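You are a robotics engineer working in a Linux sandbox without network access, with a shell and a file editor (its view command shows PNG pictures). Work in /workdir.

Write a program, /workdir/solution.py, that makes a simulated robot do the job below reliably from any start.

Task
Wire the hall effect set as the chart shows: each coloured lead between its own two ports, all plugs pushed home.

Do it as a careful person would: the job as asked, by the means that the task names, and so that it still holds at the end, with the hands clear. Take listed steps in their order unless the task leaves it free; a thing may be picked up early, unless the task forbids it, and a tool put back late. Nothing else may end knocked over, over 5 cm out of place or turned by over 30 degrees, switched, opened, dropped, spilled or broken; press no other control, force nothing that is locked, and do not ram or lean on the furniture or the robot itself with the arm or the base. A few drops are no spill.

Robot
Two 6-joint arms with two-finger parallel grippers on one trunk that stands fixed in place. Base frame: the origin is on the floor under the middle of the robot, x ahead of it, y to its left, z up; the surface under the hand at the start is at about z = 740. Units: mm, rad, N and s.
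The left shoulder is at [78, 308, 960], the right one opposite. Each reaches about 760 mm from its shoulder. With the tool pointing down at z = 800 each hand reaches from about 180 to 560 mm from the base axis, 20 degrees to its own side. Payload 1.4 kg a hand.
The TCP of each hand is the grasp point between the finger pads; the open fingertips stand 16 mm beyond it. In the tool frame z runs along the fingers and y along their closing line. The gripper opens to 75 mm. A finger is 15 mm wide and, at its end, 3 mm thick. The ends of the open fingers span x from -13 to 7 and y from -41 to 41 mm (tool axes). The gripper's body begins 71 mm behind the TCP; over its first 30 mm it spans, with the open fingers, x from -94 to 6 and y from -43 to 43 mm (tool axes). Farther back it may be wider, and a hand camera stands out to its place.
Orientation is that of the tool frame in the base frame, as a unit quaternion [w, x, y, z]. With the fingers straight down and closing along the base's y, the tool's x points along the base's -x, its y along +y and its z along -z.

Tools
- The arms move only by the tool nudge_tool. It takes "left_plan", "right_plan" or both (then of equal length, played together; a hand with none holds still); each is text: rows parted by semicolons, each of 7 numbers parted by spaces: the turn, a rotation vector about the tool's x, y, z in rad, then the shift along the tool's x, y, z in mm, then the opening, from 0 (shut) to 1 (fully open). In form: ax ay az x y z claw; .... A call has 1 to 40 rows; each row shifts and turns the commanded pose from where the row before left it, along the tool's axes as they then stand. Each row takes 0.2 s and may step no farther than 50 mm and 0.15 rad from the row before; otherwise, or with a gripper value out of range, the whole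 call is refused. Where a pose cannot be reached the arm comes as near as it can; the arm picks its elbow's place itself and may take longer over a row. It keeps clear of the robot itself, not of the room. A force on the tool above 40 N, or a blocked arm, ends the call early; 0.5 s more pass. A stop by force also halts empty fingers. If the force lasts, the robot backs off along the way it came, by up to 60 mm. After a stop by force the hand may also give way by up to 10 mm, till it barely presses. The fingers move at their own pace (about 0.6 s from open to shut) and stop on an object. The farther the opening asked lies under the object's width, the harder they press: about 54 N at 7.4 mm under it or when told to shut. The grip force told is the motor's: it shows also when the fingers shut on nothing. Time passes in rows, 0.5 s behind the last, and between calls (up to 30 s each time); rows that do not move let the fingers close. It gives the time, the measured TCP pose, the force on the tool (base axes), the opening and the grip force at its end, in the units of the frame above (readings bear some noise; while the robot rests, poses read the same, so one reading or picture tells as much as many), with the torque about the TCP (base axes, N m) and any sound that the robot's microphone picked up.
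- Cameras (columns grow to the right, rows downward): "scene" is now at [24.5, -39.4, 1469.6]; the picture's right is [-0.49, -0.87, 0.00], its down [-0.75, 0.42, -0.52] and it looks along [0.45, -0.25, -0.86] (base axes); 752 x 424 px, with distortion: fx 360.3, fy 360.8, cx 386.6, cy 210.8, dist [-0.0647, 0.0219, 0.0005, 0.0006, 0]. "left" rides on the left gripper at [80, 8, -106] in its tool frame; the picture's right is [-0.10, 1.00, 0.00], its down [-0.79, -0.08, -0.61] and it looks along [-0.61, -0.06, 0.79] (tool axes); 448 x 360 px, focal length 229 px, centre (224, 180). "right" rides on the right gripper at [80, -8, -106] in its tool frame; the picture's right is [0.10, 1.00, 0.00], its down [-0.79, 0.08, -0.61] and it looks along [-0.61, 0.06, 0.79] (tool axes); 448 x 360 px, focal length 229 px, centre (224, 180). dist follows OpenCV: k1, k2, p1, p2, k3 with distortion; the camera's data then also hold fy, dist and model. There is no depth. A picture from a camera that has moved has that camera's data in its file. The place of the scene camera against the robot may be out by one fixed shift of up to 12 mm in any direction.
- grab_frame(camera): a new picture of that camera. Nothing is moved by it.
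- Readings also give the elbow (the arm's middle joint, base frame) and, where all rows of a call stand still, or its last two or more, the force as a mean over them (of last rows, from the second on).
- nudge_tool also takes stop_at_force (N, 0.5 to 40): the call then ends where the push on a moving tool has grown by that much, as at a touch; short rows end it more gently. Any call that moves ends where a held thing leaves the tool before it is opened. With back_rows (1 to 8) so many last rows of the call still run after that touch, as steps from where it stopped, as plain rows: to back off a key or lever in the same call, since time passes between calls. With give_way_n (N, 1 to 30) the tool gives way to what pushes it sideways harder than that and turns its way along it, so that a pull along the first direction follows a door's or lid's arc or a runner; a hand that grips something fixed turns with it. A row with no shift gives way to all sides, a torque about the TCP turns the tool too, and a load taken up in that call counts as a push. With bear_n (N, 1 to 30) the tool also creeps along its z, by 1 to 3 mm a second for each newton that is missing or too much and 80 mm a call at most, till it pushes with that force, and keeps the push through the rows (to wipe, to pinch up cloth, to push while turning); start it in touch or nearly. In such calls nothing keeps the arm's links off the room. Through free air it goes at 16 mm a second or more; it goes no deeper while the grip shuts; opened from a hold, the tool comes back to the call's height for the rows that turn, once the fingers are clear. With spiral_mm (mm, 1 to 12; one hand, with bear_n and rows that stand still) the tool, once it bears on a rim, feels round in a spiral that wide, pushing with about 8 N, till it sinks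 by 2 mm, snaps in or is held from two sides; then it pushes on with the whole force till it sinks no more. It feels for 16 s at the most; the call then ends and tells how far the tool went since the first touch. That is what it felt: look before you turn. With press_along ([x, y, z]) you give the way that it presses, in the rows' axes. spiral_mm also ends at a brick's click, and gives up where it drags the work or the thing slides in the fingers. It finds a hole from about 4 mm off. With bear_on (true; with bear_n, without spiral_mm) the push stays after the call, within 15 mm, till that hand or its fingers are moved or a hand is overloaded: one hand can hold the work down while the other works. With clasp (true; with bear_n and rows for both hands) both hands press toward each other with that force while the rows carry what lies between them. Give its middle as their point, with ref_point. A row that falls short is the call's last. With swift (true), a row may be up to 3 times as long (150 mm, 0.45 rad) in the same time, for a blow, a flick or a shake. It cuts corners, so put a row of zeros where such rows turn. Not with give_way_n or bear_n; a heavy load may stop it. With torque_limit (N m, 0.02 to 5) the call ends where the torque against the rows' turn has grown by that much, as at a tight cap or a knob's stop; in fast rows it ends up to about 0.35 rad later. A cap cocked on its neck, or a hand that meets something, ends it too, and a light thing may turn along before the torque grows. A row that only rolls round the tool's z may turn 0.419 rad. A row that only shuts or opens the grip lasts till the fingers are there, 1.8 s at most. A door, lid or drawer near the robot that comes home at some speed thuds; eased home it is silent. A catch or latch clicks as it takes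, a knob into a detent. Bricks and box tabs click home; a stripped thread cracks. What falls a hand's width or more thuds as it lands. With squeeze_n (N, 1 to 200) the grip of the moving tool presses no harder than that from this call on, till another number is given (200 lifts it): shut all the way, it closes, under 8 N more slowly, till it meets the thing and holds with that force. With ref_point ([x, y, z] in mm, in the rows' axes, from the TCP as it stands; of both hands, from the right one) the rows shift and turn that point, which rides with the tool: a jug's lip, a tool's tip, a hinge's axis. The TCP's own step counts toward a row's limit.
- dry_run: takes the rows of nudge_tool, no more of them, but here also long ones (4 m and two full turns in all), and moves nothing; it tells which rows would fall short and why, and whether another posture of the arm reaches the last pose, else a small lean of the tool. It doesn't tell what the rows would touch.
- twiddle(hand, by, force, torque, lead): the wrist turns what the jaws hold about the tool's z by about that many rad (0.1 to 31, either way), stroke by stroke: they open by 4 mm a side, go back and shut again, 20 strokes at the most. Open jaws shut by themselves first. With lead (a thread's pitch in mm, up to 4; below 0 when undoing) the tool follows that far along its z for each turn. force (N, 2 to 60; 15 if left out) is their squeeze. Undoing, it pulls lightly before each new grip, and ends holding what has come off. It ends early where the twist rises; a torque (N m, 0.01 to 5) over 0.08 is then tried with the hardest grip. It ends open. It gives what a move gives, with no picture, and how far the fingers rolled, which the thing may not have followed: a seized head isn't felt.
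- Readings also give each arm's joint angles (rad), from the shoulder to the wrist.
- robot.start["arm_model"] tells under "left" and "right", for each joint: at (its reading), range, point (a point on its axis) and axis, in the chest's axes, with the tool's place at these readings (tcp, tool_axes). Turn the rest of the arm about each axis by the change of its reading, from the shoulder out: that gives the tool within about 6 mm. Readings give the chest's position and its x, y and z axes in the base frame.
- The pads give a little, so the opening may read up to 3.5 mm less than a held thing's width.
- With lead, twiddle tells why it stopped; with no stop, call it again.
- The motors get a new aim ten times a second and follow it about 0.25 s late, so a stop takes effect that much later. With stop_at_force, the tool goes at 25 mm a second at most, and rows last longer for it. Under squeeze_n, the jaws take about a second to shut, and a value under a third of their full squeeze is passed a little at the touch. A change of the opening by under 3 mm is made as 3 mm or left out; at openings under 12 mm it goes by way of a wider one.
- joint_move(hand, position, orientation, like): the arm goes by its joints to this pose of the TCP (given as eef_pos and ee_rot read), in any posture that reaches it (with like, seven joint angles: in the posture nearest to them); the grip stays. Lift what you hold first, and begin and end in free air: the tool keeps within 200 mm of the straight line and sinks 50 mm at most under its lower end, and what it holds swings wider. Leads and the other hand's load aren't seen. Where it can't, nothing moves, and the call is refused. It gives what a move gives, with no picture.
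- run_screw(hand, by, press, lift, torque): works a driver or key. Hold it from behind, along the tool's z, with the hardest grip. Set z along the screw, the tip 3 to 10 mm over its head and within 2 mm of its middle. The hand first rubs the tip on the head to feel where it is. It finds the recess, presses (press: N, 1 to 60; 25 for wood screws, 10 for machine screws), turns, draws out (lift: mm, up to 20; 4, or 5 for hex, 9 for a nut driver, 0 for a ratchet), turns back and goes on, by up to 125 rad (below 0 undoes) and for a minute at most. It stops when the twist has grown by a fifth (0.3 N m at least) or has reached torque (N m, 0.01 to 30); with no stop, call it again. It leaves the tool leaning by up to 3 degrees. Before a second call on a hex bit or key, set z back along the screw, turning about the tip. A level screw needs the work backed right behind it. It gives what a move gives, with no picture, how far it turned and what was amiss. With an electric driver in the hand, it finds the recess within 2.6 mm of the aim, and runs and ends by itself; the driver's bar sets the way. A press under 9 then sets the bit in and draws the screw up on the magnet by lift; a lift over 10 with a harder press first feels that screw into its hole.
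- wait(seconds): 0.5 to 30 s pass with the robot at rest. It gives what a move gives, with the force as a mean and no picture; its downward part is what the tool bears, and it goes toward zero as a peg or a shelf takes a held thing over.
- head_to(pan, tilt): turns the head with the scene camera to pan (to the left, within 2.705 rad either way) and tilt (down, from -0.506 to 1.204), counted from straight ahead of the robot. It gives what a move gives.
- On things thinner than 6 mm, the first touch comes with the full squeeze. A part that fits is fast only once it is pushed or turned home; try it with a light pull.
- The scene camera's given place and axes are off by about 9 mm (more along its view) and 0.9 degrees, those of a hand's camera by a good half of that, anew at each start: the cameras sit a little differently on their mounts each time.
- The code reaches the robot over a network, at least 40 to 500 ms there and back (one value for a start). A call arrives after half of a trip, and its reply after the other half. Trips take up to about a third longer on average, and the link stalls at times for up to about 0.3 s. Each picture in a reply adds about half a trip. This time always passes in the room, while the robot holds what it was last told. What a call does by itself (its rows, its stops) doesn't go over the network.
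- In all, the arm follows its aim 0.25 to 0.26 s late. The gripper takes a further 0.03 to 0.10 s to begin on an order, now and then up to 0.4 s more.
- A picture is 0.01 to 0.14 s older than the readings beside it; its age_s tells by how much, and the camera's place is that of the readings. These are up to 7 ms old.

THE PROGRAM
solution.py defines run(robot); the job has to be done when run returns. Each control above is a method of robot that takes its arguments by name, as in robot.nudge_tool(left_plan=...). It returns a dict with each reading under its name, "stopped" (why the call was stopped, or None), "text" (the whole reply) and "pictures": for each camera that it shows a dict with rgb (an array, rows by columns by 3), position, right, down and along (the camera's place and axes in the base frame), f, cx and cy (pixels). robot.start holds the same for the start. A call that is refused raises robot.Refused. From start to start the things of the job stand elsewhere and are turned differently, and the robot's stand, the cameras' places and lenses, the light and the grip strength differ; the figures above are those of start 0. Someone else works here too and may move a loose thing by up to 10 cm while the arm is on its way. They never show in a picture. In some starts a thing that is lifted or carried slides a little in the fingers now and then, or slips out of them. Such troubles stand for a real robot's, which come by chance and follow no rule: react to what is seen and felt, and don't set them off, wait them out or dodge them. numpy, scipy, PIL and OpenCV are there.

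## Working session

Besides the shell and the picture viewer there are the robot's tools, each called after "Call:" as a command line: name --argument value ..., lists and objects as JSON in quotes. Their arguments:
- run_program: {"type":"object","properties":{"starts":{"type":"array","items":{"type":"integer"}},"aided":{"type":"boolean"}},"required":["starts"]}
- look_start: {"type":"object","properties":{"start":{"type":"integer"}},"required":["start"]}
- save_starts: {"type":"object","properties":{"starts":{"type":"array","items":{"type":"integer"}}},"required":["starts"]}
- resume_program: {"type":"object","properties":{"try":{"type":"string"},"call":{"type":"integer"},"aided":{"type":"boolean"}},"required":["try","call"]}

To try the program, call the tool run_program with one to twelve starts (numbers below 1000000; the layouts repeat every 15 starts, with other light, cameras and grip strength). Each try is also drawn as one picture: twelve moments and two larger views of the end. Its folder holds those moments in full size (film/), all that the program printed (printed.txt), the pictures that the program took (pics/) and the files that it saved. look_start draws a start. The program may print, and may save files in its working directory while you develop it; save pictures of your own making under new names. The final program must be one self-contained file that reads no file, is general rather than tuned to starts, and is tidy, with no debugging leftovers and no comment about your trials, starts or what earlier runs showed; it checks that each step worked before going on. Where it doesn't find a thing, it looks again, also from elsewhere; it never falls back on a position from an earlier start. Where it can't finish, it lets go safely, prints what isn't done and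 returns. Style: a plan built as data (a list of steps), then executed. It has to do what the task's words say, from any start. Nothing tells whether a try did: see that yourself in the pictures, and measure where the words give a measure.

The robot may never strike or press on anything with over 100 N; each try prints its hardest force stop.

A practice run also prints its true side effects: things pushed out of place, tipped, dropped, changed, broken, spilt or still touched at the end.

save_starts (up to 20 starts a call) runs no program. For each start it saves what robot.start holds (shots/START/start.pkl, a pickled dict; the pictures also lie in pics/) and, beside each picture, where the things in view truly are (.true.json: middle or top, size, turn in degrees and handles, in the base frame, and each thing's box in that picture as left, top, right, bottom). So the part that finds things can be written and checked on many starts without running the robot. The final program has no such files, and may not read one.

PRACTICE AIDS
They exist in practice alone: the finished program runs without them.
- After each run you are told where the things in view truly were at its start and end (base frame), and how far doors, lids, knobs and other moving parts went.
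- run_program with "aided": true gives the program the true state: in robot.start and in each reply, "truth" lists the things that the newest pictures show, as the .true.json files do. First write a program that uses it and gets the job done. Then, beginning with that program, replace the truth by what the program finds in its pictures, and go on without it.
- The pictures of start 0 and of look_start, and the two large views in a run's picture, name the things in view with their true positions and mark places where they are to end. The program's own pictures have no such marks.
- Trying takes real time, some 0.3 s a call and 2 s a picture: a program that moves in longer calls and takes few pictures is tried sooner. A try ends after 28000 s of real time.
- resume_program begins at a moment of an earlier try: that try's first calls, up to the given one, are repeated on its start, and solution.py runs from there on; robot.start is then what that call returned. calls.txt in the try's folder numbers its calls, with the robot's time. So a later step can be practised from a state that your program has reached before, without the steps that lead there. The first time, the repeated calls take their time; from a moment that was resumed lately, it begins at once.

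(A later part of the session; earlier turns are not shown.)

```bash
cd /workdir && cat src/f_plan.py src/h_run.py dev/harness.py dev/m1.py; cat b.sh sm.sh an9.py
```

```text
# ---------------------------------------------------------------- choosing grips and places

BEST_TILT, PLUG_TILTS, CORD_TILTS = 0.5, (0.5, 0.6, 0.4, 0.7, 0.3), (0.25, 0.45)
PIN = AHEAD * PIN_TIP
PIN_DEPTH = PIN_TIP - SLEEVE_END
DROOP = 1.0                   # mm by which a plug sinks in the fingers once it is lifted
NEAREST_CAMERA = 196.0        # mm ahead of the trunk's axis that a low hand's camera has to stay


def hand_is_clear(tool, opening, filled, margin=4.0):
    """Whether the hand keeps off the boxes and off the plugs in the filled ports."""
    shares = np.linspace(0, 1, 6)[:, None, None]
    edges = [np.vstack([FINGER_END[:4], FINGER_ROOT[:4]]), np.vstack([FINGER_END[[6, 7, 4, 5]], FINGER_ROOT[[7, 5, 6, 4]]])]
    finger = (edges[0] * shares + edges[1] * (1 - shares)).reshape(-1, 3)
    camera = grid([62, 98], [-24, 24], [-122, -90])
    x, y, z = apply(tool, np.vstack([on_finger(finger, opening, 1), on_finger(finger, opening, -1), PALM, camera])).T
    boxes = (x > -margin) & (np.abs(y) < ROW_END + margin) & (z < BOX_HEIGHT + margin + 45 * ((np.abs(y) < 25) & (x > 25)))
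    plugs = [(np.abs(y - PORTS[port, 1]) < 9) & (x > -75) & (z < PORT_HEIGHT + 9) for port in filled]
    return not (boxes.any() or np.any(plugs))


class Grip:
    """A way for an arm to take a lying plug or cord: from behind, or backward, with the hand on the side of the pin."""

    def __init__(self, arm, piece, tilt, backward=False):
        self.arm, self.piece, self.tilt, self.backward = arm, piece, tilt, backward
        self.aside, self.opening, self.risk = 0.0, 2 * piece.radius + 11, 0.0
        if piece.lead:
            self.along, self.cost = 0.0, 4.5 + 2 * tilt + backward + piece.lead / 70
        else:
            self.along = 5.0 if backward else -11.0 - 15 * max(BEST_TILT - tilt, 0)
            self.cost = 6 * abs(tilt - BEST_TILT) + 1.5 * backward

    def tool(self, raised=0.0):
        """The tool's pose with the fingertips so far over the table."""
        rotation = hand_rotation(self.piece.yaw + math.pi * self.backward, self.tilt)
        x, y, _ = apply(self.piece.frame, [self.along, self.aside, 0])
        return pose([x, y, raised - (rotation @ FINGER_TIP)[2]], rotation)

    def held(self, tool=None):
        """The piece's pose in the tool frame once the fingers, standing on the table, have closed on it and lifted it."""
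        tool = self.tool() if tool is None else shifted(tool, -UP * apply(tool, FINGER_TIP * [1, 0, 1])[2])
        lying = inverse(tool) @ shifted(self.piece.frame, -UP * DROOP)
        axis, side = unit(lying[:3, 0] * [1, 0, 1]), LEFT * np.sign(lying[1, 1])
        return pose(lying[:3, 3] * [1, 0, 1], np.array([axis, side, np.cross(axis, side)]).T)

    def moved_to(self, piece):
        """The grip as it stands when the hand has laid what it holds there."""
        moved = copy.copy(self)
        moved.piece, moved.aside, moved.opening = piece, 0.0, 2 * piece.radius + 9
        return moved

    def is_possible(self, filled):
        arm = self.arm
        if not hand_is_clear(self.tool(), self.opening, filled):
            return False
        joints = [arm.solve(self.tool(raised)) for raised in (-4, 60)]
        if any(q is None for q in joints):
            return False
        self.cost += 3 * max(1.0 - joints[0][2], 0) + 0.5 * abs(joints[0][5])
        return apply(arm.chain.forward(arm.calibration.reading(joints[0], 0)), arm.mount[:3, 3])[0] > NEAREST_CAMERA

    def avoid(self, view, shares, slop):
        """Shifts and narrows the grip away from other cords; gives the risk of pinching one that remains."""
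        alongs, asides, radius = np.arange(-34, 35.0), np.arange(-22, 23.0), self.piece.radius
        points = grid(alongs, asides, [CORD_RADIUS + 0.5 - self.piece.position[2]]).reshape(len(alongs), len(asides), 3)
        around = clutter(view, shares, self.piece, points, slop)
        options = []
        for shift in (0, -3, -6, 3, 7) if self.backward or self.piece.lead else (0, -3, -6):
            forward = (alongs - self.along - shift) * (-1 if self.backward else 1)
            under = np.clip(np.minimum(forward + 2, 12 - forward) / slop + 1, 0, 1)[:, None]
            sides = [min((10 * np.max(around * under * (way * asides > radius) * np.clip((gap + 2 - way * asides) / slop + 1, 0, 1))
                          + 6 * math.exp((radius - gap) / 1.7) + 0.02 * gap, gap) for gap in radius + np.array([2.5, 3.5, 5, 7]))
                     for way in (1, -1)]
            options.append((sides[0][0] + sides[1][0] + 0.1 * abs(shift), shift, sides[0][1], sides[1][1]))
        risk, shift, left, right = min(options)
        self.along, self.aside, self.opening = self.along + shift, (left - right) / 2, left + right
        return risk + 3 * around[np.abs(alongs) < 14][:, np.abs(asides) < 3].mean(axis=1).max()


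def aimed(held, port, roll, depth, shift=(0.0, 0.0), lean=(0.0, 0.0)):
    """The tool's pose with the held plug's pin so deep in a port, the hand rolled about the pin and leant about its tip."""
    return pose(PORTS[port] + [depth, *shift], turn([0, *lean]) @ turn([roll, 0, 0])) @ pose(-PIN) @ inverse(held)


def roll_for(arm, held, port):
    """The roll toward its own side with which an arm reaches a port at ease, and its cost; None if it cannot."""
    options = []
    if not (0.24 < held[2, 0] < 0.74 and hand_is_clear(aimed(held, port, 0, PIN_DEPTH), 11, [], 0.0)):
        return None
    for roll in (0.0, 0.2, 0.4, 0.55):
        joints = arm.solve(aimed(held, port, -arm.outward * roll, PIN_DEPTH + 6))
        if joints is not None and joints[2] > 0.75:
            options.append((4 * roll + 12 * max(1.1 - joints[2], 0), -arm.outward * roll))
    return min(options)[::-1] if options else None


def likeliest_shift(guesses, misses):
    """Where on the box's front to put the pin next, from weighted guesses at the hole's place and the places that were missed."""
    shifts = grid(*[np.arange(-8, 8.1, 0.5)] * 2)
    belief = sum(weight * (1 + np.sum(((shifts - guess) / [1.3, 1.8]) ** 2, axis=1) / 4) ** -3 for guess, weight in guesses)
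    for miss in misses:
        belief *= 1 - 0.9 / (1 + np.exp((np.linalg.norm(shifts - miss, axis=1) - 1.8) / 0.4))
    return shifts[cv2.GaussianBlur(belief.reshape(33, 33), (0, 0), 2.6, borderType=cv2.BORDER_CONSTANT).argmax()]


def laying_path(grip, tail, toward):
    """Tool poses that let the hanging plug down at tail and lay its cord behind it, bending toward a point."""
    arm = grip.arm
    side = math.copysign(1, apply(inverse(tail.frame), toward)[1])
    shoulder = apply(inverse(arm.bench), arm.chain.points[0])
    poses = []
    for height, back, aside, tilt in ((465, 0, 0, 1.2), (420, 0, 0, 1.2), (385, 40, 0, 1.1), (325, 105, 0, 1.0),
                                      (255, 130, 35, 0.8), (175, 100, 90, 0.65)):
        point = apply(tail.frame, [24 - back, side * aside, height - SLEEVE_RADIUS])
        yaw = math.atan2(*(point - shoulder)[1::-1]) * min(height / 420, 1)
        poses.append(pose(point + heading(yaw) * (-45 if grip.backward else 32), hand_rotation(yaw, tilt)))
    return poses


def raising_path(arm, tool):
    """Tool poses that lift a lead straight up from where its plug was taken, as far as the arm reaches."""
    shoulder = apply(inverse(arm.bench), arm.chain.points[0])
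    place = tool[:3, 3] * [1, 1, 0]
    yaw = math.atan2(*(place - shoulder)[1::-1])
    poses = [pose(place + UP * height, hand_rotation(yaw, tilt)) for height, tilt in ((200, 0.7), (340, 0.95), (465, 1.2))]
    return [p for p in poses if arm.solve(p) is not None]


def tethered(point, piece, anchors):
    """The nearest point to which a piece of a lead can go without pulling at an end that is plugged in."""
    for anchor in anchors:
        point = anchor + (point - anchor) * min(1.0, (CORD_LENGTH - 25 - piece.lead) / np.linalg.norm(point - anchor))
    return point


def perform(job, step, *arguments):
    """Carries out a step of the plan, a second time if it fails; gives whether it worked."""
    for _ in range(2):
        try:
            step(*arguments)
            return True
        except (Trouble, job.robot.Refused) as trouble:
            print(f"{step.__name__}: {trouble}")
            with contextlib.suppress(Trouble, job.robot.Refused):
                job.recover()
    return False


def run(robot):
    job = Job(robot)
    preparing = [(job.find_set,), *((job.calibrate, arm) for arm in job.arms), (job.choose_order,)]
    wiring = [*((job.wire, rank) for rank in range(len(COLOURS))), (job.inspect,)]
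    for step in preparing + wiring * PASSES:
        if not perform(job, *step) and step in preparing:
            break
    perform(job, job.park)
    job.report()

import pickle, time, sys
np.set_printoptions(suppress=True, linewidth=200, precision=2)
LOG = []
LOGFILE = open('log.pkl', 'wb')
def flush(keep=0):
    while len(LOG) > keep: pickle.dump(LOG.pop(0), LOGFILE)
    LOGFILE.flush()
def note(kind, **kw): flush(6); LOG.append(dict(kind=kind, **kw))
class Spy:
    def __init__(self, robot):
        self.robot, self.start, self.Refused = robot, robot.start, robot.Refused; self.time = 0; self.calls = 0; self.job = None; self.truth = robot.start.get('truth'); pickle.dump(robot.start, LOGFILE)
    def __getattr__(self, name):
        def call(**kw):
            r = getattr(self.robot, name)(**kw); self.calls += 1
            self.time = r.get('time', self.time); self.truth = r.get('truth', self.truth)
            if name == 'grab_frame': self.pic = r['pictures'][kw['camera']]; note('pic', cam=kw['camera'], pic=self.pic, truth=r.get('truth'), call=self.calls, time=self.time)
            else: note('call', name=name, kw=kw, call=self.calls, time=self.time, reply={k: v for k, v in r.items() if k != 'pictures'})
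            for line in r.get('text', '').splitlines():
                if line.startswith('heard') and 'snap' not in line: print('   ', self.calls, line)
            if r.get('stopped') and 'blocked' not in r['stopped']: print('   ', self.calls, r['stopped'][:100])
            return r
        return call
_look = Arm.look
def look(self, *a, **k):
    before = self.tool; e0 = self.calibration.errors.copy(); d0 = self.calibration.doubt.copy()
    v, h = _look(self, *a, **k)
    LOG[-1].update(q=self.q.copy(), c=self.command.copy(), width=self.width, frame=v.frame, tool=self.tool, before=before, mount=self.mount, bench=self.bench, bench0=self.calibration.bench, sockets=self.sockets, errors=self.calibration.errors.copy(), e0=e0, d0=d0, args=(a, k))
    return v, h
Arm.look = look
_follow = Arm.follow
def follow(self, path, rest=1):
    q0, c0, j0, lag = self.q.copy(), self.command.copy(), self.joints, {w: l.copy() for w, l in self.lag.items()}
    _follow(self, path, rest)
    note('move', side=self.side, q0=q0, c0=c0, j0=j0, lag=lag, path=np.array(path), q=self.q.copy(), c=self.command.copy(), joints=self.joints, rest=rest, time=self.reply['time'],
         err=difference(self.chain.forward(self.joints), self.chain.forward(path[-1])))
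Arm.follow = follow
def save(robot): flush()
def truth_of(job):
    a = job.arm; T = [t for t in (job.robot.truth or []) if t['name'] == job.grip.piece.colour + ' plug']
    if not T: return None
    tcp = a.chain.forward(a.q)[:3, 3]; t = min(T, key=lambda t: np.linalg.norm(np.array(t['centre']) - tcp))
    return t['centre'], t['yaw'], t.get('tilt')
def traced(name):
    f = getattr(Job, name)
    def g(self, *a, **k):
        d = a[0]
        if isinstance(d, Grip): d = f'{d.arm.side} {d.piece} tilt {d.tilt} back {d.backward} cost {d.cost:.1f}' + f' lead {d.piece.lead:.0f} plug {d.piece.plug().position[:2].round()}' * bool(d.piece.lead)
        elif isinstance(d, list): d = d[0][:3, 3]
        print(f'[{self.robot.time:.0f} #{self.robot.calls}] {name} {d}'); note('step', name=name, arg=str(d), call=self.robot.calls, time=self.robot.time)
        r = f(self, *a, **k)
        if name == 'pick' and (self.grip.risk > 2 or self.grip.piece.lead): print(f'    held risk {self.grip.risk:.1f} width {self.arm.width}')
        return r
    setattr(Job, name, g)
for _n in ('pick', 'lift_out', 'set_down', 'draw_out', 'insert'): traced(_n)
FIT = []
_fit = fit_held_plug
def fit_held_plug(view, ground, colour, held):
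    r = _fit(view, ground, colour, held); FIT[:] = r; return r
_measure = Job.look_at_plug
def look_at_plug(self, taken):
    r = _measure(self, taken); d = inverse(taken) @ FIT[0]
    for l in LOG[-1:]:
        if l['kind'] == 'pic': l.update(held0=taken.copy(), held=self.held.copy(), colour=self.grip.piece.colour, true=truth_of(self), fit=FIT[1])
    LOOK[:] = [f'#{self.robot.calls} fit {FIT[1]:.2f} pitch {math.degrees(math.asin(d[2, 0])):.0f} pin {(apply(d, PIN) - PIN).round(1)} sock {len(self.arm.sockets)}']
    if not (r and roll_for(self.arm, self.held, 5 if self.arm.outward > 0 else 6)): print('    look', *LOOK, truth_of(self) or '', self.arm.width)
    return r
Job.look_at_plug = look_at_plug
SEQ, LOOK = [], []
_shove = Job.shove
def shove(self, port, roll, force, wiggle=None):
    d = _shove(self, port, roll, force, wiggle)
    SEQ.append(f"{force}{'W' if wiggle == WIDE_WIGGLE else ''}:{d:.1f}" + '!' * bool(self.arm.has_heard('snap')))
    return d
Job.shove = shove
_sinks = Job.sinks_in
def sinks_in(self, port, roll):
    t0, tr0 = apply(self.arm.tool @ self.held, PIN) - PORTS[port], truth_of(self); SEQ.clear()
    r = _sinks(self, port, roll)
    note('push', port=port, side=self.arm.side, roll=roll, touch=t0, true0=tr0, seq=list(SEQ), ok=r, true1=truth_of(self), colour=self.grip.piece.colour, held=self.held.copy(), call=self.robot.calls)
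    print('    try', PORT_NAMES[port], *LOOK, 'roll', abs(roll), 'touch', t0.round(1), tr0 or '', *SEQ, 'IN' if r else 'miss'); SEQ.clear()
    return r
Job.sinks_in = sinks_in
_home = Job.push_home
def push_home(self, port, roll):
    r = _home(self, port, roll); print('    home', *SEQ, *['UNSEATED'] * (not r)); note('home', seq=list(SEQ), port=port, colour=self.grip.piece.colour); SEQ.clear()
    return r
Job.push_home = push_home
_report = Job.report
def report(self):
    _report(self); self.robot.job = self
    for v, _ in itertools.islice(self.scene_views(), 1): pass
Job.report = report
import traceback
_run = run
def run(robot):
    robot = Spy(robot)
    try:
        _run(robot)
        end = f'FILLED {len(robot.job.filled)} time {robot.time:.0f} calls {robot.calls}'
    except Exception as e:
        print(traceback.format_exc()); end = 'CRASH ' + repr(e)[:150]
    finally: save(robot)
    for _ in range(30): print(' ' * 90)
    print(end)
#!/bin/bash
cd /workdir; cat src/*.py dev/harness.py dev/$1.py > solution.py; python3 -m py_compile solution.py && echo built
#!/bin/bash
# summary of runs: troubles only
for r in runs/$1_*; do echo "== $r: picks $(grep -c '] pick' $r/printed.txt) lifts $(grep -c '] lift_out' $r/printed.txt) draws $(grep -c '] draw_out' $r/printed.txt) tries $(grep -c '  try ' $r/printed.txt) in $(grep -c ' IN$' $r/printed.txt)"; grep -v -E '^\[|^    try|^    held|^    home.*[0-9!b] *$|^ *$' $r/printed.txt | cut -c1-170 | tail -${2:-14}; done
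# an9.py RUN lo hi [colour] : replies between two calls
from lib import *
st,LOG=load('runs/'+sys.argv[1].replace('_','_start')); lo,hi=int(sys.argv[2]),int(sys.argv[3]); colour=sys.argv[4] if len(sys.argv)>4 else ''
for l in LOG:
    if l['kind']=='call' and lo<=l['call']<=hi and l['name'] in('nudge_tool',):
        r=l['reply']; side=l['kw'].get('hand') or ('left' if 'left_plan' in l['kw'] else 'right')
        n=len(l['kw'].get(side+'_plan','').split(';'))
        T=[t for t in r.get('truth') or [] if t['name']==colour+' plug']
        t=min(T,key=lambda t:np.linalg.norm(np.array(t['centre'])-r[side+'_eef_pos'])) if T else None
        print(l['call'],side[0],n,r[side+'_eef_pos'],'F',r[side+'_force'],'M',r[side+'_moment'],'w',r[side+'_grip_width'],r[side+'_gripper_force'],t and (t['centre'],t['yaw'],t.get('tilt')),(r.get('stopped') or '')[11:50],*[x for x in r['text'].splitlines() if x.startswith('heard')])
```

```bash
cd /workdir && cat src/b_view.py src/c_bench.py
```

```text
# ---------------------------------------------------------------- pictures


def camera_pose(picture):
    u, _, vt = np.linalg.svd(np.array([picture["right"], picture["down"], picture["along"]], float).T)
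    return pose(picture["position"], u @ vt)


class View:
    """A picture with the best known pose of its camera."""

    def __init__(self, picture, frame=None):
        self.rgb = np.asarray(picture["rgb"], np.float32)
        self.grey = self.rgb.mean(axis=2)
        self.frame = camera_pose(picture) if frame is None else frame
        self.focal = np.array([picture["f"], picture.get("fy", picture["f"])], float)
        self.centre = np.array([picture["cx"], picture["cy"]], float) - 0.5
        self.dist = np.array(picture.get("dist", np.zeros(5)), float)

    def moved(self, frame):
        """The same picture with another pose of its camera."""
        other = copy.copy(self)
        other.frame = frame
        return other

    def distort(self, flat):
        k1, k2, p1, p2, k3 = self.dist
        x, y = flat[..., 0], flat[..., 1]
        r2 = np.minimum(x * x + y * y, 2.5)
        radial = 1 + r2 * (k1 + r2 * (k2 + r2 * k3))
        return np.stack([x * radial + 2 * p1 * x * y + p2 * (r2 + 2 * x * x),
                         y * radial + 2 * p2 * x * y + p1 * (r2 + 2 * y * y)], axis=-1)

    def project(self, points):
        local = apply(inverse(self.frame), points)
        flat = local[..., :2] / np.maximum(local[..., 2:], 1e-3)
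        return (self.distort(flat) if self.dist.any() else flat) * self.focal + self.centre

    def rays(self, pixels):
        wanted = (np.asarray(pixels, float) - self.centre) / self.focal
        flat = wanted.copy()
        for _ in range(8 if self.dist.any() else 0):
            flat += wanted - self.distort(flat)
        return np.concatenate([flat, np.ones_like(flat[..., :1])], axis=-1) @ self.frame[:3, :3].T

    def on_plane(self, pixels, point, normal):
        rays, eye = self.rays(pixels), self.frame[:3, 3]
        return eye + rays * (np.dot(np.asarray(point) - eye, normal) / (rays @ np.asarray(normal, float)))[..., None]

    def sees(self, pixels, margin=0):
        height, width = self.grey.shape
        return np.all((pixels >= margin) & (pixels <= np.array([width, height]) - 1 - margin), axis=-1)


def sample(image, pixels, outside=0.0):
    """Interpolated values of an image at an array of pixels."""
    flat = np.clip(pixels, -1e4, 1e4).astype(np.float32).reshape(-1, 2)
    block = np.resize(flat, (-(-len(flat) // 256), 256, 2))
    values = cv2.remap(image, block, None, cv2.INTER_LINEAR, borderMode=cv2.BORDER_CONSTANT, borderValue=[float(outside)] * 4)
    return values.reshape((-1,) + image.shape[2:])[:len(flat)].reshape(pixels.shape[:-1] + image.shape[2:])


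def plane_grid(origin, across, down, columns, rows):
    """Points origin + column * across + row * down, as an array of rows by columns."""
    return origin + np.asarray(columns)[None, :, None] * across + np.asarray(rows)[:, None, None] * down


def peaks(score, least, apart):
    """Rows and columns of the local maxima above least, the best first."""
    found = np.argwhere((score == ndimage.maximum_filter(score, size=apart)) & (score > least))
    return found[np.argsort(-score[tuple(found.T)])]


def peak_offset(score, row, column):
    """Where between the cells a maximum lies, as (rows, columns)."""
    offsets = []
    for line, at in ((score[:, column], row), (score[row], column)):
        bend = 2 * line[at] - line[at - 1] - line[at + 1] if 0 < at < len(line) - 1 else 0
        offsets.append((line[at + 1] - line[at - 1]) / (2 * bend) if bend > 1e-9 else 0.0)
    return np.array(offsets)


def correlate(image, pattern, mask, grain=1.0):
    """Normalised correlation with a pattern under a mask, at each place of the image."""
    mask = (mask / mask.sum()).astype(np.float32)
    pattern = pattern - (pattern * mask).sum()
    pattern = (pattern * mask / math.sqrt((pattern ** 2 * mask).sum())).astype(np.float32)
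    image = image - image.mean()
    spread = cv2.filter2D(image * image, -1, mask) - cv2.filter2D(image, -1, mask) ** 2
    return cv2.filter2D(image, -1, pattern) / np.sqrt(np.maximum(spread, 0) + grain ** 2)


# ---------------------------------------------------------------- the set in pictures

# The bench frame has its origin on the table under the middle of the three boxes' fronts; x points into the boxes.
TABLE_HEIGHT, BOX_HEIGHT, BOX_DEPTH, ROW_END, PORT_HEIGHT = 740.0, 70.0, 100.0, 325.0, 35.0
MAT_END, MAT_FRONT = 425.0, -335.0
PORT_NAMES = ["GUARD", "OUT+", "OUT-", "SHIELD", "1", "2", "3", "4", "PROBE", "HI", "LO", "FIELD"]
PORTS = np.array([[0, y, PORT_HEIGHT] for y in (290, 245, 200, 112.5, 67.5, 22.5, -22.5, -67.5, -112.5, -200, -245, -290)])
ON_STAGE = np.abs(PORTS[:, 1]) < 150          # light rings on the dark stage; the others are dark on cream
AHEAD, LEFT, UP = np.eye(3)


def level_pose(x, y, z, yaw):
    return pose([x, y, z], turn([0, 0, yaw]))


def box_probes():
    """Points on and around the three boxes, and how light each should look."""
    stage, sides = np.arange(-140, 141, 20.0), np.r_[np.arange(170, 321, 15.0), np.arange(-320, -169, 15.0)]
    patches = [(grid([5, 50, 95], stage[np.abs(stage) > 45], [BOX_HEIGHT]), -0.8),
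               (grid([0], stage, [6, 20]), -1.0),
               (grid([5, 13, 55], sides, [BOX_HEIGHT]), 1.2),
               (grid([25, 45, 75, 95], [-320, -170, 170, 320], [BOX_HEIGHT]), 1.2),
               (grid([0], sides, [8, 20, 64]), 0.2),
               (grid([-7], stage, [0]), -0.1),
               (grid([106], sides, [BOX_HEIGHT]), 0.0),
               (grid([5, 25, 45, 75, 95], [-330, 330], [BOX_HEIGHT]), 0.0),
               (grid([25, 45, 75], [-160, -150, 150, 160], [BOX_HEIGHT]), -0.3)]
    return np.vstack([points for points, _ in patches]), np.concatenate([[light] * len(points) for points, light in patches])


def find_bench(view, near=None):
    """The bench frame in the frame of a scene picture, and how well the boxes fit there (1 at best)."""
    probes, lights = box_probes()
    lights = unit(lights - lights.mean())
    steps = np.linspace(-1, 1, 5)
    tries = grid(np.arange(400, 701, 20.0), np.arange(-260, 261, 20.0), np.arange(-0.3, 0.31, 0.075))
    if near is not None:
        tries = np.r_[near[:2, 3], math.atan2(near[1, 0], near[0, 0])] + grid(steps * 20, steps * 20, steps * 0.03)
    for blur, span in ((5, 14.0), (3, 6.0), (1.7, 2.5), (1.3, 1.0), (1.3, 0.0)):
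        points = probes @ yaw_rotations(tries[:, 2]).transpose(0, 2, 1) + np.c_[tries[:, :2], [TABLE_HEIGHT] * len(tries)][:, None]
        values = sample(cv2.GaussianBlur(view.grey, (0, 0), blur), view.project(points), view.grey.mean())
        scores = values @ lights / (values.std(axis=1) * math.sqrt(len(lights)) + 30)
        x, y, yaw = tries[scores.argmax()]
        tries = grid(x + steps * span, y + steps * span, yaw + steps * span / 250)
    return level_pose(x, y, TABLE_HEIGHT, yaw), scores.max()


def socket_pattern(on_stage, scale):
    """How a socket looks at so many cells a millimetre, and the cells that count."""
    steps = np.arange(-int(10.5 * scale), int(10.5 * scale) + 1) / scale
    radius = np.hypot(*np.meshgrid(steps, steps))
    ring, hole = (1 / (1 + np.exp((radius - size) / 0.45)) for size in (7.0, 2.5))
    return ring - hole if on_stage else -ring, radius < 10


def socket_candidates(view):
    """Pixels that look like sockets, each with whether it is of the stage's kind."""
    face = plane_grid(UP * PORT_HEIGHT, -LEFT, -UP, np.arange(-400, 400.0), np.arange(-75, 75.0))
    pixels = view.project(face)
    image = sample(view.grey, pixels)
    found = []
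    for on_stage in (False, True):
        score = correlate(image, *socket_pattern(on_stage, 1), grain=4.0)
        found += [(pixels[row, column], on_stage) for row, column in peaks(score, 0.7, 9)[:14]]
    return found


def locate_socket(view, pixel, on_stage, hidden):
    """The exact pixel of a socket near a pixel, or None where it is not seen whole."""
    steps = np.arange(-42, 43) / 3
    middle = view.on_plane(pixel, np.zeros(3), AHEAD)
    pixels = view.project(plane_grid(middle, -LEFT, -UP, steps, steps))
    rim = pixels[18:67:4, 18:67:4]
    if not view.sees(rim).all() or sample(hidden, rim, 1.0).mean() > 0.04:
        return None
    score = correlate(sample(view.grey, pixels), *socket_pattern(on_stage, 3), grain=4.0)[33:52, 33:52]
    row, column = np.unravel_index(score.argmax(), score.shape)
    down, right = (np.array([row, column]) + peak_offset(score, row, column) - 9) / 3
    return view.project(middle - UP * down - LEFT * right) if score.max() > 0.82 else None


def find_sockets(view, hidden, ports, doubt):
    """Pixels of those of the ports that a hand's picture shows, if its camera is turned by up to doubt rad."""
    found = socket_candidates(view)
    if not found or not ports:
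        return {}
    eye, ports = view.frame[:3, 3], np.array(ports)
    seen = view.rays(np.array([pixel for pixel, _ in found]))
    seen /= np.linalg.norm(seen, axis=1, keepdims=True)
    distance = np.linalg.norm(PORTS[ports] - eye, axis=1)
    wanted = (PORTS[ports] - eye) / distance[:, None]
    alike = np.array([[on_stage == ON_STAGE[port] for port in ports] for _, on_stage in found])
    pairs = np.argwhere(alike & (np.linalg.norm(seen[:, None] - wanted, axis=2) < doubt))
    best, matches, twist = 0.0, [], np.eye(3)
    for (a, i), (b, j) in itertools.combinations_with_replacement(pairs.tolist(), 2):
        if (a == b) != (i == j):
            continue
        u, _, vt = np.linalg.svd(wanted[[i, j]].T @ seen[[a, b]] + 1e-3 * np.eye(3))
        rotation = u @ np.diag([1, 1, np.linalg.det(u @ vt)]) @ vt
        misses = np.where(alike, np.linalg.norm((seen @ rotation.T)[:, None] - wanted, axis=2) * distance, 99)
        near = np.flatnonzero(misses.min(axis=0) < 4 + 30 * doubt)
        score = np.sum(1 - misses.min(axis=0)[near] / 25) - 0.8 * (np.linalg.norm(turn_vector(rotation)) / doubt) ** 2
        if score > best:
            best, matches, twist = score, [(ports[k], found[misses[:, k].argmin()][0]) for k in near], rotation
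    turned = view.moved(pose(eye, twist @ view.frame[:3, :3]))
    exact = {int(port): locate_socket(turned, pixel, ON_STAGE[port], hidden) for port, pixel in matches}
    return {port: pixel for port, pixel in exact.items() if pixel is not None}


# A finger as convex parts; each point is tool x, distance out from the pad, tool z.
FINGER_TIP = np.array([6.0, 1.2, 16.0])
FINGER_END = np.array([[6, 0, 16], [6, 2.4, 16], [-5, 0, 16], [-5, 2.4, 16], [-29, 0, -12], [-29, 6, -12], [6, 0, -12], [6, 7, -12.0]])
FINGER_ROOT = np.array([[-29, 0, -12], [-29, 6, -12], [6, 0, -12], [6, 7, -12], [7, 24, -53], [6, 25, -64], [6, 0, -64], [-66, 0, -64.0]])
PALM = grid([-94.0, 6], [-43.0, 43], [-101.0, -62])


def on_finger(points, opening, way):
    """Points of the finger model in the tool frame; way is 1 or -1, the finger's side."""
    return (points + LEFT * opening / 2) * [1, way, 1]


def outline_mask(view, parts, scale=1, corner=(0, 0), size=None):
    """Where convex parts cover the picture, or a window of it drawn scale times as fine."""
    mask = np.zeros(size or view.grey.shape, np.uint8)
    for points in parts:
        pixels = np.clip((view.project(points) - corner + 0.5) * scale - 0.5, -5e3, 5e3)
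        cv2.fillConvexPoly(mask, cv2.convexHull(np.round(pixels * 16).astype(np.int32)), 1, shift=4)
    return mask.astype(np.float32)


def hand_mask(view, opening):
    """Where the gripper hides the picture; the view's frame is the camera's pose on the tool."""
    fingers = [on_finger(part, opening, way) for part in (FINGER_END, FINGER_ROOT) for way in (-1, 1)]
    return outline_mask(view, fingers + [PALM])


def find_fingertips(view, opening, reach):
    """Pixels of the fingertips that stand out clearly; the view's frame is the camera's pose on the tool."""
    tips = {}
    for way in (-1, 1):
        expected = view.project(on_finger(FINGER_TIP, opening, way))
        column, row = np.round(expected).astype(int)
        shape = outline_mask(view, [on_finger(FINGER_END, opening, way)], 4, (column - 9, row - 5), (80, 76))
        shape = cv2.GaussianBlur(cv2.resize(shape, (19, 20), interpolation=cv2.INTER_AREA), (0, 0), 0.6)
        window = np.log(view.grey[row - 5 - reach:row + 15 + reach, column - 9 - reach:column + 10 + reach] + 25)
        score = cv2.matchTemplate(window, -shape, cv2.TM_CCOEFF_NORMED)
        down, right = np.unravel_index(score.argmax(), score.shape)
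        if score.max() > 0.9 and 0 < min(down, right) and max(down, right) < 2 * reach:
            tips[way] = expected + (np.array([down, right]) + peak_offset(score, down, right) - reach)[::-1]
    return tips
```

```bash
cd /workdir && cat src/d_plugs.py
```

```text
# ---------------------------------------------------------------- leads and plugs in pictures

# A plug's frame has its origin in the middle of the sleeve and its x axis toward the pin.
SLEEVE_RADIUS, SLEEVE_END, PIN_TIP, BOOT_END = 5.5, 15.0, 31.0, -25.0
CORD_RADIUS, CORD_LENGTH, CORD_STEP = 2.0, 350.0, 5.0
HUES = {"red": (2, 0.95), "yellow": (50, 1.0), "green": (132, 0.48), "blue": (-138, 0.78)}   # degrees, strength
COLOURS = [*HUES, "white", "black"]


def plain_ground(rgb, mask, window):
    """The colour of the plain surface that fills most of the mask, with its shading but without thin things on it."""
    overall = np.median(rgb[mask] if mask.any() else rgb.reshape(-1, 3), axis=0)
    local = cv2.medianBlur(np.where(mask[..., None], rgb, overall).astype(np.uint8), window).astype(np.float32)
    return np.maximum(cv2.blur(local, (window // 3, window // 3)), 0.3 * overall + 1).astype(np.float32)


def chroma(rgb, hue):
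    """How far the colours go toward a hue (in degrees), and how far aside from it."""
    a, b = rgb[..., 0] - (rgb[..., 1] + rgb[..., 2]) / 2, (rgb[..., 1] - rgb[..., 2]) * 0.866
    cos, sin = math.cos(math.radians(hue)), math.sin(math.radians(hue))
    return a * cos + b * sin, np.abs(b * cos - a * sin)


def colour_shares(rgb, ground):
    """For each lead colour, how much of each pixel has it (0 to 1), against a grey ground."""
    ratio = rgb / ground
    light = ratio.mean(axis=-1)
    shares = {}
    for colour, (hue, strength) in HUES.items():
        toward, aside = chroma(ratio, hue)
        shares[colour] = (toward - 1.7 * np.maximum(aside - 0.04, 0) - 0.08) / (0.7 * strength)
    tint = np.hypot(*chroma(ratio, 0))
    brightest = np.clip(255 / ground.mean(axis=-1) - 1, 0.18, 0.6)
    shares["white"] = (ratio.min(axis=-1) - 1.05) / (0.65 * brightest) - np.maximum(tint - 0.25 * light, 0) * 4
    shares["black"] = (0.72 - light) / 0.32 - np.maximum(tint - 0.1, 0) * 6
    return {colour: np.clip(share, 0, 1).astype(np.float32) for colour, share in shares.items()}


def table_mask(view, hidden=0.0):
    """Where a picture shows the table in front of the boxes and beside them."""
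    boxes = outline_mask(view, [grid([-1, BOX_DEPTH], [-ROW_END, ROW_END], [0, BOX_HEIGHT])])
    rows, columns = np.indices(view.grey.shape)
    rays = view.rays(np.stack([columns, rows], axis=-1))
    reach = view.frame[0, 3] + rays[..., 0] * view.frame[2, 3] / np.maximum(-rays[..., 2], 1e-3)
    return (rays[..., 2] < -0.1) & (reach < BOX_DEPTH) & (boxes + hidden == 0)


def table_shares(view, window, hidden=0.0):
    """The colour shares of what lies on the table; not a number elsewhere."""
    on_table = table_mask(view, hidden)
    shares = colour_shares(view.rgb, plain_ground(view.rgb, on_table, window))
    return {colour: np.where(on_table, share, np.nan) for colour, share in shares.items()}


def read_chart(view):
    """The two ports of each colour, from the row of twelve dots on the chart behind the boxes; None if it is unclear."""
    slots = np.array([0, 1, 2, 4, 5, 6, 7, 8, 9, 11, 12, 13.0])
    sheet = sample(view.rgb, view.project(plane_grid(np.array([220.0, 330, 380]), -LEFT, -UP, np.arange(0, 660, 2.0), np.arange(0, 310, 2.0))))
    middle = sheet[30:130, 90:240].reshape(-1, 3)
    paper = np.median(middle[middle.sum(axis=1) >= np.median(middle.sum(axis=1))], axis=0)
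    shares = colour_shares(sheet, np.broadcast_to(paper + 1, sheet.shape))
    inked = [colour for colour in COLOURS if colour != "white"]
    dots = np.stack([cv2.GaussianBlur(shares[colour], (0, 0), 2.0) for colour in inked], axis=-1)
    spots = np.vstack([peaks(dots[..., k], 0.3, 7)[:10, ::-1] for k in range(len(inked))]).astype(float)
    lines = [a + (slots - first)[:, None] * (b - a) / apart
             for a, b in itertools.permutations(spots, 2) for apart in range(4, 14)
             if 12 < (b[0] - a[0]) / apart < 20 and abs(b[1] - a[1]) < 0.12 * (b[0] - a[0])
             for first in slots if first + apart in slots]
    if not lines:
        return None
    values = np.stack([sample(dots[..., k].copy(), np.array(lines)) for k in range(len(inked))], axis=-1)
    best = values[np.sort(values, axis=1)[:, -2:].sum(axis=(1, 2)).argmax()]
    names = [inked[ink.argmax()] if ink.max() > 0.3 else "white" for ink in best]
    chart = {colour: [port for port, name in enumerate(names) if name == colour] for colour in COLOURS}
    return chart if all(len(ports) == 2 for ports in chart.values()) else None


def plug_probes(eyes, slack):
    """Points inside and outside a plug's outline, in its frame, for cameras at eyes (in that frame).

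    Gives the points (cameras by points by 3) and, for each, its part of the outline and its sign.
    """
    distance = np.linalg.norm(eyes, axis=1, keepdims=True)
    across = np.linalg.norm(eyes[:, 1:], axis=1, keepdims=True)
    toward = eyes * [0, 1, 1] / across
    side = np.cross([1.0, 0, 0], toward)
    stretch = slack * distance / across
    behind = np.where(eyes[:, :1] < 0, 1.0, -1.0)
    points, parts, signs = [], [], []

    def add(part, sign, along, aside, raised=0.0):
        points.append(np.array([1.0, 0, 0]) * along + side * aside + toward * raised)
        parts.append(part)
        signs.append(sign)

    for way in (-1, 1):
        for along in (-12, -6, 0, 6, 12):
            add("side", 1, along, way * (SLEEVE_RADIUS - slack))
            add("side", -1, along, way * (SLEEVE_RADIUS + slack))
            add("core", 1, along, way * 1.5)
        for aside in (2.6, 3.6):
            rim = behind * math.sqrt(SLEEVE_RADIUS ** 2 - aside ** 2)
            add("front", 1, SLEEVE_END - stretch, way * aside, rim)
            add("front", -1, SLEEVE_END + stretch, way * aside, rim)
        for along in (20, 26):
            add("ahead", -1, along + stretch, way * 3.2, behind * 4)
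        for along, radius in ((-19, 3.9), (-23, 3.1)):
            add("boot", 1, along, way * max(radius - slack, 0))
            add("boot", -1, along, way * (radius + slack), -behind * 2)
    for along in (36, 42):
        add("ahead", -1, along + stretch, 0)
    for along in (-27, -31):
        add("cord", 1, along, 0)
    return np.stack(points, axis=1), np.array(parts), np.array(signs)


PART_WEIGHTS = {"side": 0.3, "core": 0.22, "front": 0.2, "boot": 0.16, "cord": 0.12, "ahead": 0.25}


def plug_scores(view, share, origins, rotations, slack):
    """How well plugs at these poses fit a colour's share of the picture; 1 is a perfect fit."""
    eyes = np.einsum("nij,ni->nj", rotations, view.frame[:3, 3] - origins)
    probes, parts, signs = plug_probes(eyes, slack)
    values = sample(share, view.project(origins[:, None] + probes @ rotations.transpose(0, 2, 1)), np.nan)
    values = np.where(np.isnan(values), 0.3, values)
    weights = np.array([sign * PART_WEIGHTS[part] / np.sum((parts == part) & (signs == sign))
                        for part, sign in zip(parts, signs)])
    return values @ weights


def trace_cord(view, share, start, yaw, length):
    """Points, CORD_STEP apart, along the cord that leaves a point of the table in a direction, as far as it is seen."""
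    paths, yaws, scores, seen = np.array([[[*start[:2], CORD_RADIUS]]]), np.array([yaw]), np.zeros(1), np.ones((1, 1))
    for _ in range(int(length / CORD_STEP)):
        parents, bends = grid(np.arange(len(paths)), np.linspace(-0.6, 0.6, 9)).T
        parents = parents.astype(int)
        yaws = yaws[parents] + bends
        ends = paths[parents, -1] + yaw_rotations(yaws)[:, :, 0] * CORD_STEP
        values = np.minimum(np.nan_to_num(sample(share, view.project(ends), np.nan), nan=0.25), 0.8)
        values *= (ends[:, 0] < -12) | (np.abs(ends[:, 1]) > ROW_END + 12)
        again = np.linalg.norm(paths[parents, :-4] - ends[:, None], axis=2) < 5
        scores = scores[parents] + values * ~again.any(axis=1) - 1.5 * bends ** 2
        order = np.argsort(-scores)
        cells = np.round(np.c_[ends[order, :2] / 2, yaws[order] / 0.25])
        kept = order[np.sort(np.unique(cells, axis=0, return_index=True)[1])[:80]]
        paths = np.concatenate([paths[parents[kept]], ends[kept, None]], axis=1)
        yaws, scores, seen = yaws[kept], scores[kept], np.c_[seen[parents[kept]], values[kept]]
    return paths[0, :np.cumsum(seen[0] - 0.35).argmax() + 1]


class Plug:
    """A plug as seen lying on the table."""

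    name, radius, lead = "plug", SLEEVE_RADIUS, 0.0
    widths = (8.0, 11.6)          # what the opening reads with it held

    def __init__(self, colour, position, yaw, score=1.0):
        self.colour, self.position, self.yaw, self.score = colour, np.asarray(position, float), wrap(yaw), score
        self.frame = level_pose(*position, yaw)

    def __repr__(self):
        return f"{self.colour} {self.name} at {self.position[0]:.0f}, {self.position[1]:.0f}, turned {math.degrees(self.yaw):.0f}"

    def at(self, position):
        """The same piece at another place of the table."""
        moved = copy.copy(self)
        Plug.__init__(moved, self.colour, [*position[:2], self.radius], self.yaw, self.score)
        return moved

    def plug(self):
        """The plug that lies at this piece."""
        return self

    def cord(self, view, share, length):
        return trace_cord(view, share, apply(self.frame, AHEAD * BOOT_END), self.yaw + math.pi, length)

    def seen_in(self, view, share):
        """The same plug as a closer picture shows it; None if it is not there."""
        x, y, _ = self.position
        near = [plug for plug in find_plugs(view, share, self.colour, table_area(x - 45, x + 45, y - 45, y + 45), 4, self.yaw)
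                if plug.score > 0.55 and abs(wrap(plug.yaw - self.yaw)) < 0.6]
        return min(near, key=lambda plug: np.linalg.norm(plug.position - self.position), default=None)

    def laid(self, place):
        """Where it lies when the plug lies at a place."""
        return place


class Cord(Plug):
    """A straight bit of cord on the table, headed toward its loose plug, whose middle is lead mm further along."""

    name, radius, widths = "cord", CORD_RADIUS, (1.0, 4.6)

    def __init__(self, colour, position, yaw, score, lead):
        super().__init__(colour, position, yaw, score)
        self.lead, self.trail = lead, 0.9 * min(lead, 130)

    def plug(self):
        return Plug(self.colour, self.position + heading(self.yaw) * self.trail, self.yaw)

    def seen_in(self, view, share):
        asides, turns = grid(np.arange(-20, 21.0), np.arange(-0.6, 0.61, 0.1)).T
        middles = apply(self.frame, LEFT * asides[:, None])
        probes = grid(np.arange(-12, 13, 4.0), [-5, -0.7, 0.7, 5], [0]) @ yaw_rotations(self.yaw + turns).transpose(0, 2, 1)
        values = np.nan_to_num(sample(share, view.project(middles[:, None] + probes))).reshape(len(turns), -1, 4)
        scores = values.mean(axis=1) @ [-0.5, 0.5, 0.5, -0.5]
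        best = (scores - np.abs(asides) / 70 - np.abs(turns) / 5).argmax()
        return Cord(self.colour, middles[best], self.yaw + turns[best], scores[best], self.lead) if scores[best] > 0.5 else None

    def laid(self, place):
        return Cord(self.colour, place.position - heading(place.yaw) * self.trail, place.yaw, 1.0, self.lead)


def fit_lying_plug(view, share, colour, position, yaws, span):
    """The best fitting plug within span mm of a position, from rough to fine."""
    pixel = np.linalg.norm(position - view.frame[:3, 3]) / view.focal[0]
    steps = np.linspace(-1, 1, 5)
    for fine in (0, 1, 2, 3):
        slack = max(0.9 * pixel, (2.6, 1.8, 1.2, 0.9)[fine])
        tries = grid(steps * span, steps * span * (0.6 if fine else 0.5), yaws)
        rotations = yaw_rotations(tries[:, 2])
        origins = position + rotations[:, :, 0] * tries[:, :1] + rotations[:, :, 1] * tries[:, 1:2]
        scores = plug_scores(view, share, origins, rotations, slack)
        best = scores.argmax()
        position, yaw = origins[best], tries[best, 2]
        yaws, span = yaw + steps * (0.16, 0.08, 0.04, 0.0)[fine], (3.6, 1.8, 0.9, 0.0)[fine]
    score = plug_scores(view, share, position[None], yaw_rotations(np.array([yaw])), max(1.2 * pixel, 1.8))[0]
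    return Plug(colour, position, yaw, float(score))


def find_plugs(view, share, colour, area, most, likely_yaw=None):
    """Plugs of one colour that lie in an area (a grid of points 1 mm apart), the best fit first; the cord tells which end is which."""
    flat = np.nan_to_num(sample(share, view.project(area)))
    disc = cv2.getStructuringElement(cv2.MORPH_ELLIPSE, (11, 11)).astype(np.float32)
    thick = cv2.filter2D(flat, -1, disc / disc.sum())
    stout = cv2.GaussianBlur(np.maximum(thick - 0.45, 0), (0, 0), 5) * (thick > 0.45)
    stout *= cv2.blur(flat, (41, 41)) < 0.7

    def merit(plug):
        expected = 0 if likely_yaw is None else math.cos(plug.yaw - likely_yaw)
        return plug.score + 0.025 * len(plug.cord(view, share, 50)) + 0.08 * expected

    plugs = []
    for row, column in peaks(stout, 0.02, 13)[:most]:
        plug = fit_lying_plug(view, share, colour, area[row, column], np.radians(np.arange(0, 360, 12.0)), 7.0)
        if plug.score > 0.3:
            plugs += [plug, fit_lying_plug(view, share, colour, plug.position, plug.yaw + math.pi + np.linspace(-0.2, 0.2, 3), 10.0)]
    kept = []
    for plug in sorted(plugs, key=merit, reverse=True):
        if all(abs(along) > 30 or abs(aside) > 8 for along, aside, _ in (apply(inverse(k.frame), plug.position) for k in kept)):
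            kept.append(plug)
    return kept


def table_area(x_from, x_to, y_from, y_to):
    """Points 1 mm apart at the height of a lying plug's axis."""
    return plane_grid(UP * SLEEVE_RADIUS, LEFT, AHEAD, np.arange(y_from, y_to), np.arange(x_from, x_to))


def clutter(view, shares, piece, points, slop):
    """How much of other things lies at a grid of points around a plug or cord (given in its frame); its shadow does not count."""
    pixels = view.project(apply(piece.frame, points))
    seen = {colour: np.nan_to_num(sample(share, pixels)) for colour, share in shares.items()}
    beyond = np.abs(points[..., 1]) - piece.radius
    seen[piece.colour] *= beyond > 2 * slop
    patches, _ = ndimage.label(seen["black"] > 0.6)
    sizes = np.bincount(patches[beyond > 3 * slop], minlength=patches.max() + 1)
    seen["black"] *= (patches > 0) & (sizes[patches] > 10)
    return np.clip(np.max(list(seen.values()), axis=0) * 2 - 0.5, 0, 1)


# The edges of a held plug: place along it, radius, degrees to both sides of its top, weight, and whether they are on its outline.
HELD_EDGES = [(14.5, 5.4, (7, 25, 43, 60), 1.6, 1), (11, 5.4, (90,), 0.2, 1), (-15, 5.4, (10, 35, 60), 0.3, 0),
              (-15, 5.4, (90, 110, 130), 0.3, 1), (-20, 3.5, (100,), 0.12, 1), (-23, 3.1, (100,), 0.12, 1),
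              (-25, 2.9, (100, 130), 0.3, 1), (-25, 2.9, (12, 40), 0.2, 0), (-30, 1.9, (90,), 0.5, 1)]


def likeness(ratio, colour):
    """How like a lead's colour each pixel is, in light or shade; ratio is the picture over the table's colour."""
    if colour not in HUES:
        return np.log(ratio.min(axis=-1) + 0.1) if colour == "white" else -np.log(ratio.max(axis=-1) + 0.1)
    toward, aside = chroma(ratio / (ratio.mean(axis=-1, keepdims=True) + 0.15), HUES[colour][0])
    return np.clip((toward - aside) / HUES[colour][1], 0, 1.5)


def fit_held_plug(view, ground, colour, held):
    """The pose in the tool frame, near held, at which a plug fits the picture of the hand that holds it, and how well."""
    along, radius, angle, weight, outline = np.array([(x, r, math.radians(way * a), w / len(angles), on) for x, r, angles, w, on in HELD_EDGES
                                                      for a in angles for way in (-1, 1)]).T
    inner, outer = (np.c_[along, (radius + d) * np.sin(angle), (radius + d) * np.cos(angle)] for d in (-0.72, 0.72))
    beyond = np.vstack([grid([SLEEVE_END], [-3, 0, 3], [8, 10.5])[:6 * (colour != "black")], grid([-28], [-4, 4], [0]), grid([-32], [-4, 4], [0])])
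    like, light = likeness(view.rgb / ground, colour), np.log(view.grey + 15)
    share = colour_shares(view.rgb, np.broadcast_to(ground, view.rgb.shape))[colour]
    sight = unit(-apply(inverse(held), view.frame[:3, 3]) * [1, 0, 1])
    ways = np.array([np.cross(sight, LEFT), sight, LEFT])
    tries = grid(np.arange(-9, 9.1, 0.75), [0], [-0.5, 0.5], np.arange(-0.45, 0.37, 0.03), [0])
    for span in (1, 1, 0.5, 0.25, 0):
        rotations = np.array([turn([0, -pitch, yaw]) for pitch, yaw in tries[:, 3:]])
        inside, outside, clear = (view.project(apply(held, (tries[:, :3] @ ways)[:, None] + points @ rotations.transpose(0, 2, 1)))
                                  for points in (inner, outer, beyond))
        edges = np.abs(sample(light, inside) - sample(light, outside))
        steps = np.where((outline == 0) | ((along > 14) & (colour not in HUES)), edges, sample(like, inside) - sample(like, outside))
        fits = (0.55 * steps / (np.abs(steps) + 0.4) + 0.45 * edges / (edges + 0.4)) @ weight / weight.sum() - 0.04 * sample(share, clear).sum(axis=1)
        best = (fits - 0.02 * np.log1p((tries / [1.5, 3, 0.8, 0.04, 0.04]) ** 2).sum(axis=1)).argmax()
        found = held @ pose(tries[best, :3] @ ways, rotations[best])
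        tries = tries[best] + grid(*[[-span, 0, span]] * 5) * [0.6, 3, 0.6, 0.03, 0.06]
    return found, fits[best]


class Survey:
    """What a scene picture shows of the leads."""

    def __init__(self, view):
        self.view, self.shares = view, table_shares(view, 15)
        pixels = view.project(table_area(-340, 0, -420, 420)[::4, ::4])
        self.maps = {colour: np.nan_to_num(sample(cv2.dilate(np.nan_to_num(share), np.ones((2, 2))), pixels)) > 0.45
                     for colour, share in self.shares.items()}

    def plugs(self, colour):
        """The loose plugs of a colour, the surest first; beyond the mat only those whose cord is seen, and no white ones."""
        side, front = (MAT_END - 12, MAT_FRONT + 12) if colour == "white" else (MAT_END + 80, MAT_FRONT - 20)
        found = find_plugs(self.view, self.shares[colour], colour, table_area(front, 60, -side, side), 10)
        return [plug for plug in found if plug.score > 0.5 and (plug.position[0] < -20 or abs(plug.position[1]) > ROW_END)
                and (abs(plug.position[1]) < MAT_END - 10 or len(plug.cord(self.view, self.shares[colour], 100)) > 18)]

    def cords(self, colour, plugs, anchors):
        """Straight bits of a lead's cord, traced from its loose plugs and, less surely, from the port that holds it."""
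        share = self.shares[colour]
        traces = [(plug.cord(self.view, share, 200), -BOOT_END, 0.7) for plug in plugs]
        for anchor in anchors:
            start = self.view.on_plane(self.view.project(anchor), np.zeros(3), UP)
            points = trace_cord(self.view, share, start, math.pi, CORD_LENGTH)
            traces.append((points[:15:-1], CORD_LENGTH - BOOT_END - len(points) * CORD_STEP, 0.3))
        found = []
        for points, lead, trust in traces:
            for k in range(3, len(points) - 3, 2):
                before, after = (math.atan2(*(points[n] - points[n + 3])[1::-1]) for n in (k - 3, k))
                bend = wrap(after - before)
                if abs(bend) < 0.6 and 55 <= lead + k * CORD_STEP <= 240:
                    found.append(Cord(colour, points[k], before + bend / 2, trust - abs(bend) / 2, lead + k * CORD_STEP))
        return found

    def touches(self, colour, others):
        near = ndimage.binary_dilation(self.maps[colour], iterations=2)
        return any((near & self.maps[other])[4:-8].sum() > 1 for other in others)

    def crowding(self, colour, points):
        """How thickly the other leads lie about these points of the table."""
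        others = np.any([cells for name, cells in self.maps.items() if name != colour], axis=0).astype(np.float32)
        return sample(cv2.GaussianBlur(others, (0, 0), 3.2), (points[..., 1::-1] + [420, 340]) / 4, 1.0)
```

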